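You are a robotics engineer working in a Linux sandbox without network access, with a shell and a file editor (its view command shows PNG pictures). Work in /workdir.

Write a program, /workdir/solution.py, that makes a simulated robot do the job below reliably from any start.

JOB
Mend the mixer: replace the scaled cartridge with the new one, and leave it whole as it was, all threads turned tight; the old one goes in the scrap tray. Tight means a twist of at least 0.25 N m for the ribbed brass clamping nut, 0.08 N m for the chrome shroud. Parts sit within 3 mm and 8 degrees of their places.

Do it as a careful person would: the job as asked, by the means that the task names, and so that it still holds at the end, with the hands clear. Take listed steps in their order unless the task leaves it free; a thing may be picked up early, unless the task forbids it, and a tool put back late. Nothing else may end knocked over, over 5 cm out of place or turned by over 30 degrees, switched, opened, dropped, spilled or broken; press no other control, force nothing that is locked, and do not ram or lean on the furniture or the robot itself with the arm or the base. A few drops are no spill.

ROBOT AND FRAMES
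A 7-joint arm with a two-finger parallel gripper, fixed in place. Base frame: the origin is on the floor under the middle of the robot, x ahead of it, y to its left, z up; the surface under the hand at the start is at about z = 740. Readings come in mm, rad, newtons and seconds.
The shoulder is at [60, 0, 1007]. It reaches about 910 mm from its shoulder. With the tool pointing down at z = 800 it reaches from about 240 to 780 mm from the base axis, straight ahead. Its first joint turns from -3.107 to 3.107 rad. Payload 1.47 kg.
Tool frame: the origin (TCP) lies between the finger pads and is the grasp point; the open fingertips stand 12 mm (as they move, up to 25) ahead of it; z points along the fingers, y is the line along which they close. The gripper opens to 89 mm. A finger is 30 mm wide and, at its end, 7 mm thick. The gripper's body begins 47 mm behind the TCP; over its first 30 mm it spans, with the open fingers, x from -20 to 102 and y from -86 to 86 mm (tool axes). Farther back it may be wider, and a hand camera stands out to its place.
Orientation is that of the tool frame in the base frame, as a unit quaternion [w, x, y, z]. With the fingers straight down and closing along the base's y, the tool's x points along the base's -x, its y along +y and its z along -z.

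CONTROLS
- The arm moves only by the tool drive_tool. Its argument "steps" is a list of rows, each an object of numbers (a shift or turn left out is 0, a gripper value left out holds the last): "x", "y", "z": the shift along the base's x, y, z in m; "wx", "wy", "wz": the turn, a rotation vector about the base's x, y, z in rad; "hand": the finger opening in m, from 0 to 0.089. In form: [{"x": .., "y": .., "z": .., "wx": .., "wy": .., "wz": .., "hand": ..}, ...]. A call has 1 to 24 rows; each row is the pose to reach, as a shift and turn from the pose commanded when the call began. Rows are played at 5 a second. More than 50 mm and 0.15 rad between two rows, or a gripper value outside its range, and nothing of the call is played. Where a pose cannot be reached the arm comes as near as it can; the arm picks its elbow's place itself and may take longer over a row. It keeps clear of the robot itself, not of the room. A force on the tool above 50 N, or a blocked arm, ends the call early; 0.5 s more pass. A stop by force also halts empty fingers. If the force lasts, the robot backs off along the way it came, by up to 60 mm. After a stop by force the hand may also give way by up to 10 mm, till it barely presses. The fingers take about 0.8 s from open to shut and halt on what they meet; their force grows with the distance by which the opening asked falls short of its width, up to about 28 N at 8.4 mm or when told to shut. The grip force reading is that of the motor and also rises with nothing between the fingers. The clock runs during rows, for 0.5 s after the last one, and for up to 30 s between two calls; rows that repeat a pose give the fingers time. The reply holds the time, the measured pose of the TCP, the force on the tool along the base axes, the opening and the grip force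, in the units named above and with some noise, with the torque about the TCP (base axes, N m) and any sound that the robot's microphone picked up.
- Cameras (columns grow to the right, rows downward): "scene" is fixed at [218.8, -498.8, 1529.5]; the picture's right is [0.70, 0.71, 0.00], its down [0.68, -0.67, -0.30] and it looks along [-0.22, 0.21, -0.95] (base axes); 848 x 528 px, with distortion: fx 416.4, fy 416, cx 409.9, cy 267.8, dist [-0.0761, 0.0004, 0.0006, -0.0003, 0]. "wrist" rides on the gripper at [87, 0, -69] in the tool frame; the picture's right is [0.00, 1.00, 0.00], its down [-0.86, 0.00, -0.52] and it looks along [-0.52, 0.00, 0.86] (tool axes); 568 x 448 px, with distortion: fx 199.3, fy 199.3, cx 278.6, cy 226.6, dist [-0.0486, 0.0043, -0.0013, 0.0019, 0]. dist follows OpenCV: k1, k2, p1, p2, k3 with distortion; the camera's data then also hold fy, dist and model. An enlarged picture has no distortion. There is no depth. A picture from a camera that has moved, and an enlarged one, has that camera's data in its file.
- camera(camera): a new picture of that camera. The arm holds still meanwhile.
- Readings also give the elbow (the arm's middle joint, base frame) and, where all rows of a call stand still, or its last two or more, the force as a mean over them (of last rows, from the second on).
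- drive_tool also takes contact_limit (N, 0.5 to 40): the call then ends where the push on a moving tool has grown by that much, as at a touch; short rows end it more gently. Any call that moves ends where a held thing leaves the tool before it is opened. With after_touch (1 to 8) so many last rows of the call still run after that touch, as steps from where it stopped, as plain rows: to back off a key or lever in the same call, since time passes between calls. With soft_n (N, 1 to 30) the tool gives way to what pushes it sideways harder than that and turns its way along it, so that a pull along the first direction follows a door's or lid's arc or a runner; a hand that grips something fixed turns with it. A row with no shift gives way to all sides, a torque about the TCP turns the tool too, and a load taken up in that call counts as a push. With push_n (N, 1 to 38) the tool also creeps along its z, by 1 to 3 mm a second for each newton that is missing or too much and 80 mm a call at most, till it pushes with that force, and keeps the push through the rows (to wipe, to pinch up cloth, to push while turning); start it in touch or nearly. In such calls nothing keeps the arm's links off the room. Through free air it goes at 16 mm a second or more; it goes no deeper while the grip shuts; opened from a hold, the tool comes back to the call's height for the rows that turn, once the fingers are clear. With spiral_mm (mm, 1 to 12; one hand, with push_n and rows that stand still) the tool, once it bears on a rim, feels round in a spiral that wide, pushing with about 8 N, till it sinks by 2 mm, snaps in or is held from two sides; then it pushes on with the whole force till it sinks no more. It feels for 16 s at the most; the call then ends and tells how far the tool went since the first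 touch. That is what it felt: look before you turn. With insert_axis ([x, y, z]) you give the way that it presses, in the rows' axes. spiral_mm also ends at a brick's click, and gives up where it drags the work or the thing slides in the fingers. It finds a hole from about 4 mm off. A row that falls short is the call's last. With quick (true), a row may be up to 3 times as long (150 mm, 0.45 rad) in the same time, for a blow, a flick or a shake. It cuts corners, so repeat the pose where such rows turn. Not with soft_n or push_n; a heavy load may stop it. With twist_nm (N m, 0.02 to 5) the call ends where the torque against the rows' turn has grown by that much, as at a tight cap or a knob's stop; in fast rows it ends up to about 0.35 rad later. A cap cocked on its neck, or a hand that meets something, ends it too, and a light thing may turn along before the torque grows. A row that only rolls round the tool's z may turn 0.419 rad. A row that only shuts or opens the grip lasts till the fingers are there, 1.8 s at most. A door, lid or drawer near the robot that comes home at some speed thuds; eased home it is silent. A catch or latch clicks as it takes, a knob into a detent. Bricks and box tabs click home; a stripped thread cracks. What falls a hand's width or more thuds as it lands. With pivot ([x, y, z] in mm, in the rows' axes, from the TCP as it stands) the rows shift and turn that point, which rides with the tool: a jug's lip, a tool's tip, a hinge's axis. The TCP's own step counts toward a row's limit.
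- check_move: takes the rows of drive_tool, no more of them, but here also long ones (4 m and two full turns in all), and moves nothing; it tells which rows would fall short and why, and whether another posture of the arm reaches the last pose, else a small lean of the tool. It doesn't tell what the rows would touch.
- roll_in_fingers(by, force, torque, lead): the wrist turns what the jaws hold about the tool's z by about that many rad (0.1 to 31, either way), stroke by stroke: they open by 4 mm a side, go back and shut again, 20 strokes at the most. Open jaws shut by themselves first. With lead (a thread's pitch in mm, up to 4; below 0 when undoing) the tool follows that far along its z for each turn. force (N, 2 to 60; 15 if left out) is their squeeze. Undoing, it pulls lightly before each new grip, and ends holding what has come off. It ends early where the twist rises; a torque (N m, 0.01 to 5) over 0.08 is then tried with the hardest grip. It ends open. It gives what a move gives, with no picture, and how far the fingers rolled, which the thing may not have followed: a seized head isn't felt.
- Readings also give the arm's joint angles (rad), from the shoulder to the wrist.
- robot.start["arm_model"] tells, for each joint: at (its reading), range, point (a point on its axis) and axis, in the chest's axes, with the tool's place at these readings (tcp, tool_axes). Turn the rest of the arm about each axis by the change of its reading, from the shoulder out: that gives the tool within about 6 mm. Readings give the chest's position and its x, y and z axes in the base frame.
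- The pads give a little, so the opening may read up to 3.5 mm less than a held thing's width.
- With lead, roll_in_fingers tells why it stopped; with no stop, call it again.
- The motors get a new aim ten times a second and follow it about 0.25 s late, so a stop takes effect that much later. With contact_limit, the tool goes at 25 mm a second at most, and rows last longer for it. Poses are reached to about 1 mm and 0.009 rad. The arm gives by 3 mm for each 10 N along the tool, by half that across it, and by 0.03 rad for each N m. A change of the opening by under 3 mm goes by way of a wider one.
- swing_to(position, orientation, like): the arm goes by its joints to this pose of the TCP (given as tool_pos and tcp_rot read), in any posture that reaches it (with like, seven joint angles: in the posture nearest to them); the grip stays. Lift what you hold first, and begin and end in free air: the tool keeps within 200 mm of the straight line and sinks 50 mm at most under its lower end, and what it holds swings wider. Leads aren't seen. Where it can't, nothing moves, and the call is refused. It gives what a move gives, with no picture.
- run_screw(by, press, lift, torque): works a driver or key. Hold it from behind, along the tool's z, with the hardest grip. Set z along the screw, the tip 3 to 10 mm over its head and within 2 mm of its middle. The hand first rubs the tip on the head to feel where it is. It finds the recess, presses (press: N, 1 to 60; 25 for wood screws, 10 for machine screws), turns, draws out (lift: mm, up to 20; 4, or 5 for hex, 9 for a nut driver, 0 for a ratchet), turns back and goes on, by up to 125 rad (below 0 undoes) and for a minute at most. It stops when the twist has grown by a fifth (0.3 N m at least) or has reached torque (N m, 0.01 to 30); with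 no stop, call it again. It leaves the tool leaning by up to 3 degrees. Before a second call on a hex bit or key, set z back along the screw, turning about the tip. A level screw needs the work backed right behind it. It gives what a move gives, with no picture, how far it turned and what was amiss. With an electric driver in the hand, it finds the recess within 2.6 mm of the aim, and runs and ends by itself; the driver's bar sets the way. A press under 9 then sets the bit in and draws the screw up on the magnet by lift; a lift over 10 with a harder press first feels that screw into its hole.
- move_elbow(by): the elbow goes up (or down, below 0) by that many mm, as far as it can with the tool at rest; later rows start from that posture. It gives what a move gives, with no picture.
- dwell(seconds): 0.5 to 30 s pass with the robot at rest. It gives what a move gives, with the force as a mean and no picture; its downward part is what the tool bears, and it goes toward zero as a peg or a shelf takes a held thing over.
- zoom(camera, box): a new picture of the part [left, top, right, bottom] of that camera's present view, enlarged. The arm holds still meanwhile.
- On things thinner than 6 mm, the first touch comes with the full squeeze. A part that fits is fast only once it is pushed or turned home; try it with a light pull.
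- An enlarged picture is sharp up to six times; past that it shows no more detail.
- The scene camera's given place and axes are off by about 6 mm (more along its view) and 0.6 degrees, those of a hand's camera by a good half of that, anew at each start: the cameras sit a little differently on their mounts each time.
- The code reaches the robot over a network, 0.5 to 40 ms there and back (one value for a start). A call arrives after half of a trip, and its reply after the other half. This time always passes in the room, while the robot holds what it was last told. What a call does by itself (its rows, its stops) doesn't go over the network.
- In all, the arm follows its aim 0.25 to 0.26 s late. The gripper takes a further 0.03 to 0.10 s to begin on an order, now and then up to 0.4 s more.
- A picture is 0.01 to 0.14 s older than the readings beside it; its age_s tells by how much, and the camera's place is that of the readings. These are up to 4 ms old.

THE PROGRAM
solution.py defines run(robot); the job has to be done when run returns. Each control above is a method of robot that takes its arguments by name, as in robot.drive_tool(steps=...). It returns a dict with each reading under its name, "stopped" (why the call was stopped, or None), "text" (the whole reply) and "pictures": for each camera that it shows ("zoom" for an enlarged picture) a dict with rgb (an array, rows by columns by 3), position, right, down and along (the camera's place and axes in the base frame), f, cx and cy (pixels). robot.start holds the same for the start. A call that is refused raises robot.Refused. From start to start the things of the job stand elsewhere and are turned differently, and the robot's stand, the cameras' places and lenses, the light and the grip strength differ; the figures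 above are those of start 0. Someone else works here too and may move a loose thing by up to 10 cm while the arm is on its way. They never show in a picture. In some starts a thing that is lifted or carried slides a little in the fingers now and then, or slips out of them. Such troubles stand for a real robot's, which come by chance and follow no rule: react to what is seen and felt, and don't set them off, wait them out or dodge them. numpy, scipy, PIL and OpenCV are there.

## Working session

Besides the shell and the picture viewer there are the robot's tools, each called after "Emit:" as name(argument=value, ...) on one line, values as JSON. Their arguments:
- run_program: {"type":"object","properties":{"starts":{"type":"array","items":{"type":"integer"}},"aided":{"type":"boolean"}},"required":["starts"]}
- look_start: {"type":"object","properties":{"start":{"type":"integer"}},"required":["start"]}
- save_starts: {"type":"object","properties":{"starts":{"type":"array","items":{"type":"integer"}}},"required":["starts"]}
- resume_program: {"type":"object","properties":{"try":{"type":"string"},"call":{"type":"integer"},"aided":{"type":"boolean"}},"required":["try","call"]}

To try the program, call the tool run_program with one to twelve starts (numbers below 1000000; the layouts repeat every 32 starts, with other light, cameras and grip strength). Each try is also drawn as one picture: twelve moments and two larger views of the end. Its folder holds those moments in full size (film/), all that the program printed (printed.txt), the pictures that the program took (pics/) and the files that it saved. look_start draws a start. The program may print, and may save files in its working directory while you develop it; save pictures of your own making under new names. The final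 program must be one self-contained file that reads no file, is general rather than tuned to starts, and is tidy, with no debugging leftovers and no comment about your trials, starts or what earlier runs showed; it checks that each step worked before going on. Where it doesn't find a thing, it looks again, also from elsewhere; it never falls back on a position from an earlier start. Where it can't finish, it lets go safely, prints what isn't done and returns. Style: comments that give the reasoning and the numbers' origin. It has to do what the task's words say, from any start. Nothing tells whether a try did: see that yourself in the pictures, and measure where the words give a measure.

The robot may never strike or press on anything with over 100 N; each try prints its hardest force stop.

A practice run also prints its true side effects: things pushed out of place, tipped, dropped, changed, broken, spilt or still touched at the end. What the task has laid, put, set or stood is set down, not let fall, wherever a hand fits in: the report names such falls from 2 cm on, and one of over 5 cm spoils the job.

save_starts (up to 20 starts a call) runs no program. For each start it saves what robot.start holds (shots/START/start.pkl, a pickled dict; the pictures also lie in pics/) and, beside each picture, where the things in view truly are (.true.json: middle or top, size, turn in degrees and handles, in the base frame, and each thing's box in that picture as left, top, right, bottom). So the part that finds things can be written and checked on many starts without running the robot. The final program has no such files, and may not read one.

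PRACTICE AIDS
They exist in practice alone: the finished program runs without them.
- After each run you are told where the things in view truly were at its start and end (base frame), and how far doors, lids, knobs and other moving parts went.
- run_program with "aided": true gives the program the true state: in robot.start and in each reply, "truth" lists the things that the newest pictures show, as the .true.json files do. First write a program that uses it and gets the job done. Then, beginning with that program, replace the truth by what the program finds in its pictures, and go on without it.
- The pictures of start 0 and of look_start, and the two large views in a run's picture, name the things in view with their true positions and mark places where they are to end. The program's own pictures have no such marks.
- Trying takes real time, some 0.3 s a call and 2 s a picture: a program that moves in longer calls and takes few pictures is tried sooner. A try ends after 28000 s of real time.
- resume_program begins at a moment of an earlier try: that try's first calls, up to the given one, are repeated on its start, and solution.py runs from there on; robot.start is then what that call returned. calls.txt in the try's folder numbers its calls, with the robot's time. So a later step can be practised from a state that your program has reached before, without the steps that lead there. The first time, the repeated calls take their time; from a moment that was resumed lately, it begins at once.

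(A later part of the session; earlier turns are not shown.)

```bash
        maps = [Map(view, middle, half, 3, TRAY_RIM - 5, Map(view, middle, 300, 6, TABLE).grey) for view in views]
        red = agreed(maps, [flat.red for flat in maps])
        found = rectangles(maps[0], red, red, TRAY)
        if found and found[0][0] > 0.55:
            self.bench.tray = found[0][1]
            return True
        return False

    def stations(self):
        """Places round the mixer from which all of the table within reach is seen, nearest to the robot first."""
        xy = self.bench.mixer.xy
        return [xy - 260 * unit(outward(xy) + turn) for turn in (0, 1.2, -1.2, 2.3, -2.3)]

    def find_tray(self):
        """Looks for the tray where it was, with the camera right over it, and then all round."""
        last = [] if self.bench.tray is None else [self.bench.tray.xy]
        for xy in last + self.stations():
            for turns in ([0], [-1.8, 1.8]):
                stops = self.pilot.round_about(xy - 70 * unit(outward(xy)), 960, turns)
                if self.note_tray([self.arm.look() for _ in stops], xy, 350):
                    return
        raise Trouble("the scrap tray was not found")

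    def candidates(self, part, views, middle, coloured_only=False):
        """Places where wide views agree that something lies: first those of the part's colour."""
        bench = self.bench
        maps = [Map(view, middle, 400, 3, TABLE + 12, Map(view, middle, 250, 6, TABLE).grey) for view in views]
        flat = maps[0]
        cells = np.dstack([flat.xy, np.full(flat.seen.shape, TABLE)])

        def covered(pose, half):
            return np.zeros_like(flat.seen) if pose is None else (np.abs(pose.local(cells)[..., :2]) < half).all(-1)

        def places(masks, hidden):
            # Seen from different sides, the top of a thing falls on different cells.
            mask = (agreed(maps, [flat.grown(mask, 10) for mask in masks]) > 0.7) & ~hidden
            middles = [blob.mean(0) for blob in flat.blobs(mask, 250) if np.ptp(blob, axis=0).max() < 150]
            return sorted(middles, key=lambda xy: length(xy - middle))

        beyond = covered(bench.board, BOARD + [15, 5]) | (np.linalg.norm(flat.xy - SHOULDER, axis=-1) > 880)
        tray = covered(bench.tray, TRAY + 14)
        found = []
        if part.colour:
            found += places([getattr(m, part.colour) for m in maps], beyond | (tray & (part.colour == "red")))
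        if not coloured_only:
            known = beyond | tray | covered(bench.mixer, PLATE + 14)
            for shape, pose in bench.things(but=part)[2:]:
                if pose.z < TABLE + 60:
                    known |= cKDTree(pose.place(shape.cloud)[:, :2]).query(flat.xy)[0] < 20
            found += places([m.uneven for m in maps], known)
        return found

    def close_views(self, part, middle, radius):
        """Enlarged pictures from above; only three sides are sure to show the cartridge's lug."""
        turns = (-2.0, 0.0, 2.0) if part.shape is CARTRIDGE else (-0.9, 0.9)
        top = max(middle[2] + part.shape.height / 2, STEM_TOP if middle[2] > 815 else 0)
        return [self.arm.zoom(ball(middle, radius))
                for _ in self.pilot.round_about(middle[:2], max(top + 38, 860), turns)]

    def look_on_table(self, part, xy):
        """Looks closely for the part, in any attitude, within 24 mm of a place."""
        shape = part.shape
        views = self.close_views(part, at(xy, TABLE + min(shape.middle[2], 25)), shape.size + 22)
        others = [thing for thing in self.bench.things(but=part) if length(thing[1].xy - xy) < 130]
        fits = []
        for poses in part.rests(xy):
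            turn = 0.1 * (len(poses) > 1)
            fit = best_fit(shape, views, poses, [24, 24, 0], [3, 3, 0, 0, 0, turn], others=others)
            # It may also rest on the plate or in the tray, 5 mm higher, or on their edge.
            fits.append(plainer(fit, best_fit(shape, views, [fit[1].lifted(3)], [4, 4, 3],
                                              [3, 3, 3, 0.1, 0.1, turn], others=others)))
        score, pose = max(fits, key=lambda fit: fit[0])
        if shape is CARTRIDGE:
            # The square stem fits at each quarter turn, the lug only at one.
            count = 4 if pose.axes[2, 2] > 0.7 else 12
            poses = [pose @ Pose.upright([0, 0], 0, 2 * math.pi * k / count) for k in range(count)]
            pose = max(poses, key=lambda pose: support(shape, views, pose, reach=0.5, others=others, most=2000))
            score, pose = best_fit(shape, views, [pose], [0, 0, 0], [1, 1, 0, 0, 0, 0.1], pose.axes, others)
        return self.note(part, score, pose)

    def look_on_mixer(self, part):
        """Looks closely for the part in its place, or caught anywhere above it."""
        shape, seat = part.shape, self.bench.seat(part)
        rise = (STEM_TOP - part.seat) / 2 if part.height_of_catch else 0
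        views = self.close_views(part, seat.place(shape.middle) + UP * 8, shape.size + 14)
        others = [thing for thing in self.bench.things(but=part) if length(thing[1].xy - seat.xy) < 15]
        turn = 0.1 * (part.key is not None)
        # The lever sags by 3 degrees on its stem.
        tilt = 0.05 * (shape is LEVER)
        fit = best_fit(shape, views, [seat], [1, 1, 3], [1, 1, 2, 0, tilt, turn], seat.axes, others)
        caught = best_fit(shape, views, [seat.lifted(rise)], [6, 6, rise], [3, 3, 3, 0.1, 0.1, turn], others=others)
        return self.note(part, *plainer(fit, caught))

    def note(self, part, score, pose):
        """A part that is there has half of its edges confirmed or more, mere clutter under a third."""
        if score > 0.38:
            part.pose = pose
        return score > 0.38

    def find(self, part):
        """Looks for the part where it was last, then round that place, then all over the table."""
        bench = self.bench
        last = part.middle if part.pose else at(bench.mixer.xy, TABLE)
        over_mixer = length(last[:2] - bench.mixer.xy) < 60 and last[2] > 815
        if bench.on_mixer(part) and part.pose.z < STEM_TOP and self.look_on_mixer(part):
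            return
        if part.pose and last[2] < 815 and self.look_on_table(part, last[:2]):
            return
        tried = []
        for count, station in enumerate([last[:2]] + self.stations()):
            views = [self.arm.look() for _ in self.pilot.round_about(station, 980, (-2.0, 0.0, 2.0))]
            for xy in self.candidates(part, views, station)[:4]:
                if all(length(xy - other) > 20 for other in tried):
                    tried.append(xy)
                    if self.look_on_table(part, xy):
                        return
            if count == 0 and over_mixer and self.look_on_mixer(part):
                return
        if bench.tray is None or not self.look_on_table(part, bench.tray.xy):
            part.pose = None
            raise Lost(f"the {part.name} was not found")

    def look_in_hand(self):
        """Measures how the part lies in the fingers now, for it may have slid."""
        bench, tool = self.bench, self.arm.tool
        shape, pose = bench.held.shape, tool @ bench.grip
        views = [self.arm.zoom(ball(pose.place(shape.middle), min(shape.size, 40) + 8))]
        turn = 0.1 * (bench.held.key is not None and bench.grip.tilt < 0.7)
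        # The pads centre it between them and its weight draws it along them; all else is rare.
        plain = best_fit(shape, views, [pose], [0, 1, 8], [0, 1, 3, 0, 0, turn], tool.axes)
        pads = tool @ Pose(UP * 15)
        swung = [pads @ Pose(STILL, turned([0, pitch, 0])) @ pads.inverse() @ pose for pitch in np.arange(-4, 5) * 0.12]
        score, pose = plainer(plain, best_fit(shape, views, swung, [6, 0, 8], [3, 1, 3, 0.02, 0.1, turn], tool.axes))
        if score < 0.3:
            raise Trouble(f"the {bench.held.name} is not seen in the fingers")
        bench.grip = tool.inverse() @ pose


E
python3 - <<'E'
s=open('/workdir/src/f_find.py').read()
s=s.replace("rise = (STEM_TOP - part.seat) / 2 if part.height_of_catch else 0","rise = (part.entry - part.seat) / 2 + 2")
open('/workdir/src/f_find.py','w').write(s)
s=open('/workdir/src/a_base.py').read()
s=s.replace('''    """A step did not work out."""
''','''    """A step did not work out."""


class Lost(Trouble):
    """A thing is nowhere to be seen, so there is no use in trying again."""
''')
open('/workdir/src/a_base.py','w').write(s)
s=open('/workdir/src/b_view.py').read()
s=s.replace('''    def grown(self, mask, by):''','''    @property
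    def uneven(self):
        """Chrome has the table's own colour, but sharp edges, which the table and soft shadows have not."""
        size = np.ones((3, 3), np.uint8)
        step = (cv2.dilate(self.colour, size) - cv2.erode(self.colour, size)).max(-1)
        return (cv2.erode(self.seen.astype(np.uint8), size) > 0) & (step > 0.3)

    def grown(self, mask, by):''')
open('/workdir/src/b_view.py','w').write(s)
E
cat > src/g_job.py <<'E'
# ---------------------------------------------------------------- the job

PITCH = 1.5
# A stroke rolls the last joint from -STROKE to STROKE or back, short of its ends at 3.05.
STROKE = 2.6
# Tipped any farther, the wrist would come within 30 mm of the table.
STEEPEST = math.radians(63)
# The foot of a part on its way onto or off the mixer waits this high, clear of the stem.
HOVER = STEM_TOP + 20
# The finger's half width: a tipped finger reaches lower by its corner.
FINGER = 15.0


class Mender:
    def __init__(self, robot):
        self.arm, self.bench = Arm(robot), Bench()
        self.pilot = Pilot(self.arm, self.bench)
        self.finder = Finder(self.pilot)

    # -------- taking and setting down

    def grips(self, part):
        """(cost, tool pose, width) for each way to take the part as it rests. One that does not
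        stand is taken with the camera side low, so that tipping the hand turns it by a quarter."""
        pose, shape = part.pose, part.shape
        axis = pose.axes[:, 2]
        headings = outward(pose.xy) + np.arange(-11, 12) * math.pi / 12
        width = part.width
        if part.lying:
            headings = bearing(axis) + np.array([0, math.pi])
            width = 35 if shape is CARTRIDGE else width
        elif shape is LEVER:
            # Standing, it is held across the handle; turned over, along it, which lets it tip onto its edge.
            headings = pose.yaw + np.array([0, math.pi]) + (0 if part.upright else math.pi / 2)
        for heading in headings:
            for pitch in np.radians(np.arange(0 if part.upright else -25, 41, 5)):
                ahead = hand_at(pose.xy, 0, heading, pitch).axes[:, 2]
                corner = FINGER * abs(math.sin(pitch))
                if part.upright:
                    tips = pose.place(UP * (part.bite + corner))
                    cost = pitch
                elif part.lying:
                    tips = pose.place(UP * part.waist) + 7 * ahead
                    cost = pitch + (0 if axis[:2] @ unit(heading) > 0 else 3)
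                else:
                    tips = pose.place(UP * (shape.height - 8 - corner))
                    cost = pitch
                tool = hand_at(tips[:2], tips[2], heading, pitch).moved(-tips_ahead(width) * ahead)
                if reachable(tool):
                    yield cost, tool, width

    def pick(self, part, for_seat=False):
        """Takes the part, in a way that leaves the hand room and, if so wished, lets it go on to its seat."""
        arm, bench = self.arm, self.bench
        on_mixer = bench.on_mixer(part)
        obstacles = bench.obstacles(but=part)
        if on_mixer:
            obstacles = obstacles[np.linalg.norm(obstacles[:, :2] - bench.mixer.xy, axis=1) > 45]
        choices = []
        for cost, tool, width in self.grips(part):
            spread = min(width + 16, 89)
            cost += max(0, 12 - hand_gap(tool, spread, obstacles)) + 0.02 * abs(roll_of(tool) - arm.roll)
            if for_seat:
                cost += 0 if reachable(bench.seat(part) @ part.pose.inverse() @ tool) else 1
            choices.append((cost, tool, width, spread))
        if not choices:
            raise Lost(f"the {part.name} is out of reach")
        _, tool, width, spread = min(choices, key=lambda choice: choice[0])
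        top = max(part.pose.place(part.shape.cloud)[:, 2].max(), STEM_TOP if on_mixer else 0)
        above = self.backed_off(tool, max(top + 8, FREE), spread)
        self.pilot.go(above, spread)
        arm.settle(above)
        if arm.feel(tool.origin - arm.tool.origin, 5):
            raise Trouble(f"the fingers met something on their way to the {part.name}")
        arm.settle(tool)
        self.close(width, part)
        bench.held, bench.grip, bench.held_width = part, arm.tool.inverse() @ part.pose, width

    def backed_off(self, tool, level, opening):
        """The pose above `tool` at which hand and load are at `level`; a far one is drawn in along the fingers."""
        above = self.pilot.raised(tool, level, opening)
        if stretch(above) > 0:
            above = tool.moved(tool.axes[:, 2] * (above.z - tool.z) / tool.axes[2, 2])
        return within_reach(above)

    def close(self, width, part):
        self.arm.rest(3, 0)
        self.check_width(width, part)

    def check_width(self, width, part):
        """Pads and ribs make the reading differ by about 1 mm; anything else in the fingers differs more."""
        if abs(self.arm.opening - width) > 2.5:
            raise Trouble(f"the fingers do not hold the {part.name}")

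    def rise(self, level):
        """Straight up till hand and load are at `level`, without tearing at anything."""
        above = self.backed_off(self.arm.tool, level, self.arm.opening)
        if self.arm.feel(above.origin - self.arm.tool.origin, 15):
            raise Trouble("something holds the hand down")

    def lift(self):
        self.rise(HOVER if self.bench.on_mixer(self.bench.held) else FREE)
        self.check_width(self.bench.held_width, self.bench.held)

    def release(self):
        """Opens, notes where the part was left, and takes the hand up and away from it."""
        arm, bench = self.arm, self.bench
        part = bench.held
        part.pose, bench.held = arm.tool @ bench.grip, None
        arm.rest(3, min(arm.opening + 14, 89))
        if arm.tool.tilt > 0.8:
            arm.shift(-35 * arm.tool.axes[:, 2], step=8)
        top = part.pose.place(part.shape.cloud)[:, 2].max()
        arm.move(self.backed_off(arm.tool, max(top + 10, HOVER if bench.on_mixer(part) else FREE), arm.opening), step=25)

    def landing(self, xy, floor, heading, pitch):
        """The tool pose that has the held part's middle over xy and brings it, or a finger, down on `floor`."""
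        bench = self.bench
        tool = hand_at(xy, 0, heading, pitch)
        middle = (tool @ bench.grip).place(bench.held.shape.middle)
        return tool.moved(at(xy - middle[:2], floor - bench.lowest(tool, self.arm.opening)))

    def set_down(self, tool):
        """Lowers the held part till it is felt to stand, and lets go."""
        arm = self.arm
        self.pilot.go(self.backed_off(tool, FREE, arm.opening))
        self.check_width(self.bench.held_width, self.bench.held)
        # A part that has slid in the fingers touches up to 12 mm early; anything higher is an obstacle.
        if arm.feel(tool.lifted(12).origin - arm.tool.origin, 4):
            self.blocked.append(tool.xy)
            raise Trouble("something is in the way on the table")
        if not arm.feel(-22 * UP, 2.5, step=2):
            raise Trouble(f"the {self.bench.held.name} did not touch down")
        self.release()

    def lean_of_load(self):
        """By how much the hand must tip to have the held part stand upright."""
        axis = self.bench.grip.axes[:, 2]
        return wrap(math.atan2(axis[0], -axis[2]) - 2) + 2

    def park(self):
        """Sets the held part down on free table near the mixer, as nearly upright as the hand can tip.
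        What lacks up to 15 degrees falls into place; one that is upside down gets there in two goes."""
        bench = self.bench
        pitch = self.lean_of_load()
        while pitch > STEEPEST + 0.26:
            pitch -= math.pi / 2
        pitch = min(pitch, STEEPEST)
        obstacles = bench.obstacles()
        tree = cKDTree(obstacles[obstacles[:, 2] < FREE, :2])
        # The table ends 340 or more from the mixer on the robot's side; parts stay 70 clear of that.
        side = math.copysign(1, bench.mixer.local(at(SHOULDER, 0))[1])
        spots = bench.mixer.place((grid([420, 160, 0], 20) + [0, 110, 0]) * [1, side, 1])[:, :2]
        choices = []
        for xy in spots:
            if not (450 if pitch > 0.2 else 350) < length(xy - SHOULDER) < 600:
                continue
            if tree.query(xy)[0] < 45 or any(length(xy - other) < 80 for other in self.blocked):
                continue
            for turn in ([0] if abs(pitch) > 0.2 else [-math.pi / 2, math.pi / 2]):
                tool = self.landing(xy, TABLE, outward(xy) + turn, pitch)
                # 55 round it lets the fingers back in from any side; 130 keeps the hand off the mixer.
                gap = tree.query((tool @ bench.grip).place(bench.held.shape.cloud)[:, :2])[0].min()
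                lack = max(0, 55 - gap) + 2 * max(0, 20 - hand_gap(tool, self.arm.opening + 14, obstacles))
                cost = 20 * lack + abs(length(xy - bench.mixer.xy) - 150) + 5 * abs(roll_of(tool) - self.arm.roll)
                if reachable(tool):
                    choices.append((cost, tool))
        if not choices:
            raise Trouble("there is no free place on the table")
        self.set_down(min(choices, key=lambda choice: choice[0])[1])

    # -------- threads

    def turn(self, angle, step=0.4, **options):
        """Rolls about the mixer's axis, above 0 undoing, and follows the thread's pitch."""
        count = math.ceil(abs(angle) / step)
        angles = [angle * min(k / count, 1) for k in range(1, count + 1 + Arm.LINGER)]
        self.arm.play([(UP * PITCH * a / (2 * math.pi), UP * a) for a in angles], **options)

    def regrip(self, part, roll):
        """Opens, rolls the last joint to `roll` and grips again, square on the axis."""
        arm, bench = self.arm, self.bench
        bench.held = None
        arm.rest(1, part.width + 12)
        if abs(arm.roll - roll) > 0.05:
            count = math.ceil(abs(arm.roll - roll) / 0.4)
            arm.play([(STILL, UP * (arm.roll - roll) * min(k / count, 1)) for k in range(1, count + 1 + Arm.LINGER)])
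        arm.settle(hand_at(bench.mixer.xy, part.seat + part.bite + tips_ahead(part.width), arm.tool.yaw))
        self.close(part.width, part)
        part.pose = bench.seat(part)
        bench.held, bench.grip = part, arm.tool.inverse() @ part.pose

    def unscrew(self, part):
        """The shroud has 1.5 turns of thread and the nut 3, and a stroke makes 0.8."""
        arm = self.arm
        part.tightened = False
        for _ in range(8):
            self.regrip(part, STROKE)
            # 1.2 mm of stretch is a pull of 3 N, which lifts the part off the end of its thread.
            arm.shift(UP * 1.2)
            self.turn(2 * STROKE - 0.2)
            for pull in (1.5, 2.0):
                arm.shift(UP * pull)
                if arm.force[2] < -3.5:
                    break
            else:
                return
        raise Trouble(f"the {part.name} does not come off its thread")

    def screw_down(self, part):
        arm = self.arm
        for _ in range(9):
            self.regrip(part, -STROKE)
            arm.shift(-UP)
            # In rows of 0.15 the turn ends 10 degrees after the twist has risen, which both threads bear.
            for _ in range(2):
                self.turn(0.1 - STROKE, step=0.15, twist_nm=0.1)
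                if arm.stopped:
                    break
            if arm.stopped and self.tighten(part):
                part.tightened = True
                return
        raise Trouble(f"the {part.name} does not get tight")

    def tighten(self, part):
        """Turns by 2 degrees at a time till the twist is there. Single readings scatter, so two count together.
        Where a weak grip slips first, three quarters of the aim are still well over what the job asks."""
        self.regrip(part, 0.0)
        twists = [0.0]
        for _ in range(22):
            self.turn(-0.035)
            twists.append(self.arm.twist)
            if np.mean(twists[-2:]) > part.twist:
                return True
        return np.convolve(twists, [0.5, 0.5]).max() > 0.75 * part.twist

    # -------- onto and off the mixer

    def draw_off(self, part):
        self.pick(part)
        if part.twist:
            self.unscrew(part)
        self.lift()

    def insert(self):
        """Lowers the held part into its place, or onto the top of its thread."""
        arm, bench = self.arm, self.bench
        part = bench.held
        seat = bench.seat(part)
        if part.key is None:
            # A round part keeps the turn it had, unless the last joint cannot give it.
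            seat = seat if reachable(seat @ bench.grip.inverse()) else seat @ Pose.upright([0, 0], 0, math.pi)

        def holding(z, shift=STILL, turn=0.0):
            return Pose.upright(seat.xy + shift[:2], z, seat.yaw + turn) @ bench.grip.inverse()

        def short():
            return (arm.tool @ bench.grip).z - part.seat

        self.pilot.go(holding(HOVER))
        self.check_width(bench.held_width, part)
        self.finder.look_in_hand()
        arm.settle(holding(HOVER))
        arm.feel(holding(part.entry).origin - arm.tool.origin, 3)
        # The fits have under 1 mm of play. A part that is caught stays 10 mm short or more,
        # one on its thread 5 at most; a caught one is tried a little to each side and turned.
        offsets = [(STILL, 0.0)] + [(at(radius * unit(arm.tool.yaw + k * 2.4), 0), turn * (-1) ** k * (k // 2 + 1))
                                    for radius, turn in [(0.9, 0.03), (1.7, 0.0)] for k in range(6)]
        for shift, turn in offsets:
            arm.settle(holding(part.seat + short() + 2, shift, turn * (part.key is not None)))
            if not arm.feel(-8 * UP, 3, step=1):
                arm.feel(-(short() + 4) * UP, 3, step=2.5)
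            if short() < 7.5:
                break
        else:
            raise Trouble(f"the {part.name} does not go on")
        if part.key is not None:
            arm.rest(3, push_n=15)
        part.pose = arm.tool @ bench.grip

    def in_place(self, part):
        """Within 2 mm and 6 degrees, where the job allows 3 and 8; and tight if it has a thread."""
        off = self.bench.seat(part).inverse() @ part.pose
        turn = 0.0 if part.key is None else abs(off.yaw)
        return length(off.origin) < 2 and max(off.tilt, turn) < 0.105 and (part.tightened or not part.twist)

    # -------- the steps; each call does what is due as things stand, and tells whether the step is done

    def take_off(self, part, fresh):
        if not fresh:
            self.finder.find(part)
        if self.bench.on_mixer(part):
            self.draw_off(part)
            self.finder.look_in_hand()
            self.park()
        return True

    def scrap(self, part, fresh):
        bench = self.bench
        if not fresh:
            self.finder.find(part)
            if bench.in_tray(part):
                return True
        self.draw_off(part)
        self.finder.find_tray()
        self.finder.look_in_hand()
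        obstacles = bench.obstacles()
        level = wrap(self.lean_of_load(), math.pi / 2)
        # It need not stand, so the hand may tip as far as a distant tray needs it.
        tools = [(pitch, self.landing(bench.tray.xy, TRAY_FLOOR, outward(bench.tray.xy) + turn, level + pitch))
                 for turn in np.arange(-5, 6) * math.pi / 6 for pitch in np.radians(np.arange(0, 46, 5))]
        choices = [(pitch + max(0, 12 - hand_gap(tool, self.arm.opening + 14, obstacles))
                    + 0.02 * abs(roll_of(tool) - self.arm.roll), tool) for pitch, tool in tools if reachable(tool)]
        if not choices:
            raise Lost("the scrap tray is out of reach")
        self.set_down(min(choices, key=lambda choice: choice[0])[1])
        return False

    def put_on(self, part, fresh):
        bench = self.bench
        self.finder.find(part)
        if self.in_place(part):
            return True
        if not bench.on_mixer(part):
            self.pick(part, for_seat=True)
            self.lift()
        elif part.twist and not part.tightened and part.pose.z < part.seat + 7.5:
            self.pick(part)
            self.screw_down(part)
            self.release()
            return False
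        else:
            self.draw_off(part)
        at_seat = bench.seat(part) @ bench.grip.inverse()
        if abs(self.lean_of_load()) > 0.15 or not (part.key is None or reachable(at_seat)):
            self.finder.look_in_hand()
            self.park()
            return False
        self.insert()
        if part.twist:
            self.screw_down(part)
        self.release()
        return False

    def free_hand(self):
        """After a trouble: sets down what is still held, and takes the hand up."""
        arm, bench = self.arm, self.bench
        part = bench.held
        if part:
            part.pose = arm.tool @ bench.grip
            # What has fallen needs a moment to come to rest, and the fingers to shut on nothing.
            arm.rest(8)
            if abs(arm.opening - bench.held_width) < 2.5:
                try:
                    self.lift()
                    self.park()
                except Trouble:
                    if abs(arm.opening - bench.held_width) < 2.5:
                        arm.feel(UP * (TABLE - 5 - bench.lowest(arm.tool, arm.opening)), 3)
                    part.pose = arm.tool @ bench.grip
        bench.held = None
        arm.rest(2, min(arm.opening + 14, 89))
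        self.rise(HOVER if length(arm.tool.xy - bench.mixer.xy) < 60 else FREE)

    def see_through(self, step, part):
        """Standing a fallen part up takes up to three goes, so ten leave room for several troubles."""
        for attempt in range(10):
            try:
                if step(part, attempt == 0):
                    return
            except Trouble as trouble:
                print(f"{part.name}: {trouble}")
                self.free_hand()
                if isinstance(trouble, Lost):
                    raise
        raise Trouble("it did not work in ten goes")

    def mend(self):
        bench = self.bench
        self.blocked = []
        steps = [(f"take off the {part.name}", self.take_off, part) for part in bench.cover]
        steps.append((f"put the {bench.old.name} in the scrap tray", self.scrap, bench.old))
        steps += [(f"fit the {part.name}", self.put_on, part) for part in [bench.new] + bench.cover[::-1]]
        try:
            self.finder.survey()
            while steps:
                self.see_through(*steps[0][1:])
                steps.pop(0)
            self.pilot.go(self.pilot.lookout(bench.mixer.xy - 150 * unit(outward(bench.mixer.xy)), 1000, self.arm.tool.yaw), 89)
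            print("The mixer is mended.")
        except Trouble as trouble:
            print(f"Stopped: {trouble}. Not done: {'; '.join(step[0] for step in steps)}.")


def run(robot):
    Mender(robot).mend()
E
cat > t14.py <<'E'
from dv import *
import time
class A: pass
for run in SURVEYS:
    V=[v for v in views(run) if not v.zoomed][1:]; P=true_mixer(V[0]); T=V[-1].truth
    p,mount,off=calib([v for v in views(run) if v.zoomed],P)
    for v in V: v.remount(mount)
    b=Bench(); f=Finder(Pilot(A(),b)); b.mixer=Pose.upright(P[:2],740,P[2]); t0=time.time()
    sc=[float(support(BODY,V,q,reach=1)[0]+support(LEVER,V,q.lifted(135),reach=1)[0]) for q in (b.mixer,b.mixer@Pose.upright([0,0],0,math.pi))]
    f.note_board(V); ok=f.note_tray(V,P[:2],450); c=f.candidates(b.new,V,P[:2],True); c2=f.candidates(b.shroud,V,P[:2])
    t=T.get('leaflet'); s=''
    if t and b.board: B=Pose.upright(t['centre'][:2],740,math.radians(t['yaw'])); s=f'board {B.local(b.board.origin)[:2]} {math.degrees(wrap(b.board.yaw-B.yaw)):.0f}'
    print(run,np.round(sc,2),s or b.board,'tray',b.tray.xy-T['scrap']['top'][:2] if ok else None,'cart',[q-T['new cartridge']['centre'][:2] for q in c],'any',[np.round(q-T['new cartridge']['centre'][:2]) for q in c2],f'{time.time()-t0:.1f}s')
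E
python3 t14.py
```

```text
016_start10 [1.14 0.83] board [ 9.03 -1.84] -2 tray [1. 0.] cart [array([0.78, 1.58])] any [array([ 95., 262.]), array([-4., -6.]), array([243., 378.]), array([-287.,  103.])] 3.0s
016_start18 [1.26 0.91] <dv.Pose object at 0x7f9db00dfbf0> tray [-3. -2.] cart [array([ 2.65, -1.09])] any [array([273.,  -1.]), array([-3., -1.]), array([  -4., -101.]), array([ -37., -212.]), array([-129., -166.])] 3.0s
016_start19 [1.16 0.88] board [39.82 -4.28] 3 tray [-1. -1.] cart [array([ 3.95, -1.15])] any [array([-7.,  2.]), array([ 131., -146.]), array([73., 84.]), array([  67., -247.]), array([215., 125.]), array([ 161., -281.])] 2.9s
016_start2 [1.16 0.87] board [26.64 -8.68] 5 tray [-7. -1.] cart [array([ 0.73, -0.29])] any [array([-2., -1.]), array([208.,  90.]), array([-138.,   61.]), array([-310.,   77.])] 2.9s
016_start23 [1.17 0.85] board [147.52 -39.93] -13 tray [-2.  1.] cart [array([ 4.31, -3.59])] any [array([ 2., -4.]), array([-442.,  224.])] 2.9s
016_start24 [1.22 0.92] board [  4.92 -18.35] 3 tray [-1. -6.] cart [array([-5.97,  0.83])] any [array([158., 158.]), array([184., 170.]), array([-8., -1.]), array([ 194., -163.]), array([-195.,  -73.])] 2.9s
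016_start26 [1.25 0.93] board [102.32 -26.42] 24 tray [-2.  0.] cart [array([-7.71, -2.85])] any [array([-161.,  112.]), array([-11.,  -3.]), array([-20., 109.])] 2.9s
016_start3 [1.25 0.96] board [19.81  3.39] -2 tray [0. 0.] cart [array([-5.32, -1.1 ])] any [array([198.,  82.]), array([142., 306.]), array([274.,  17.]), array([361., 236.]), array([-6., -6.]), array([220., -86.])] 3.1s
016_start4 [1.24 0.84] board [14.05  2.15] -0 tray [-1. -2.] cart [array([ 9.07, -7.13])] any [array([11., -7.]), array([ 44., 132.]), array([-437.,  384.])] 2.9s
016_start5 [1.26 0.93] board [ 16.98 -10.42] 4 tray [-2.  1.] cart [array([-7.15, -1.28])] any [array([-6., -1.]), array([106., 167.]), array([323.,  70.])] 2.9s
```

```bash
cd /workdir && cat build.sh && wc -l src/*.py dev/*.py
```

```text
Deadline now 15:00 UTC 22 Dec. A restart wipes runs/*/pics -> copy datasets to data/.
Rivets fitted: (63,33) z 746.55, residual 0.06mm, but plate pose differs 1-2mm/0.3deg from truth at random per start (cause not known yet).
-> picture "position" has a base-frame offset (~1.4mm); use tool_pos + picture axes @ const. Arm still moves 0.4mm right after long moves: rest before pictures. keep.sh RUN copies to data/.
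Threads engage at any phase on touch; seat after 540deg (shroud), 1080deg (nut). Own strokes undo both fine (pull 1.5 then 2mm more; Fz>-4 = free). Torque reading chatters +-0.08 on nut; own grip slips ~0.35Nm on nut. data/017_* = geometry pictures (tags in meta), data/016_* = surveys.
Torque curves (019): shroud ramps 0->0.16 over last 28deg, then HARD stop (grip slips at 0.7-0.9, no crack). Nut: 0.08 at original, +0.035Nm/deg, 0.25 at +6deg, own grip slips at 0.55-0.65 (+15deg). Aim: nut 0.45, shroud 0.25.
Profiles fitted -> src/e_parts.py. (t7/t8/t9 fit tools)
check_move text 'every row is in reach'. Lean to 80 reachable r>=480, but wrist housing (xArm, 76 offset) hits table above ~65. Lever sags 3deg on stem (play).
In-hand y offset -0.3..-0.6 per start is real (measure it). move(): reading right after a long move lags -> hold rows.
#!/bin/bash
# build.sh [dev files]: src/*.py (+ dev extras) -> solution.py
cd /workdir; cat src/*.py "$@" > solution.py; python3 -m py_compile solution.py
   97 src/a_base.py
  214 src/b_view.py
  183 src/c_shape.py
  163 src/d_arm.py
  147 src/e_parts.py
  292 src/f_find.py
  396 src/g_job.py
   16 dev/e_chk.py
   89 dev/e_geom.py
   17 dev/e_survey.py
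   91 dev/e_tq.py
   16 dev/rec.py
 1721 total
```

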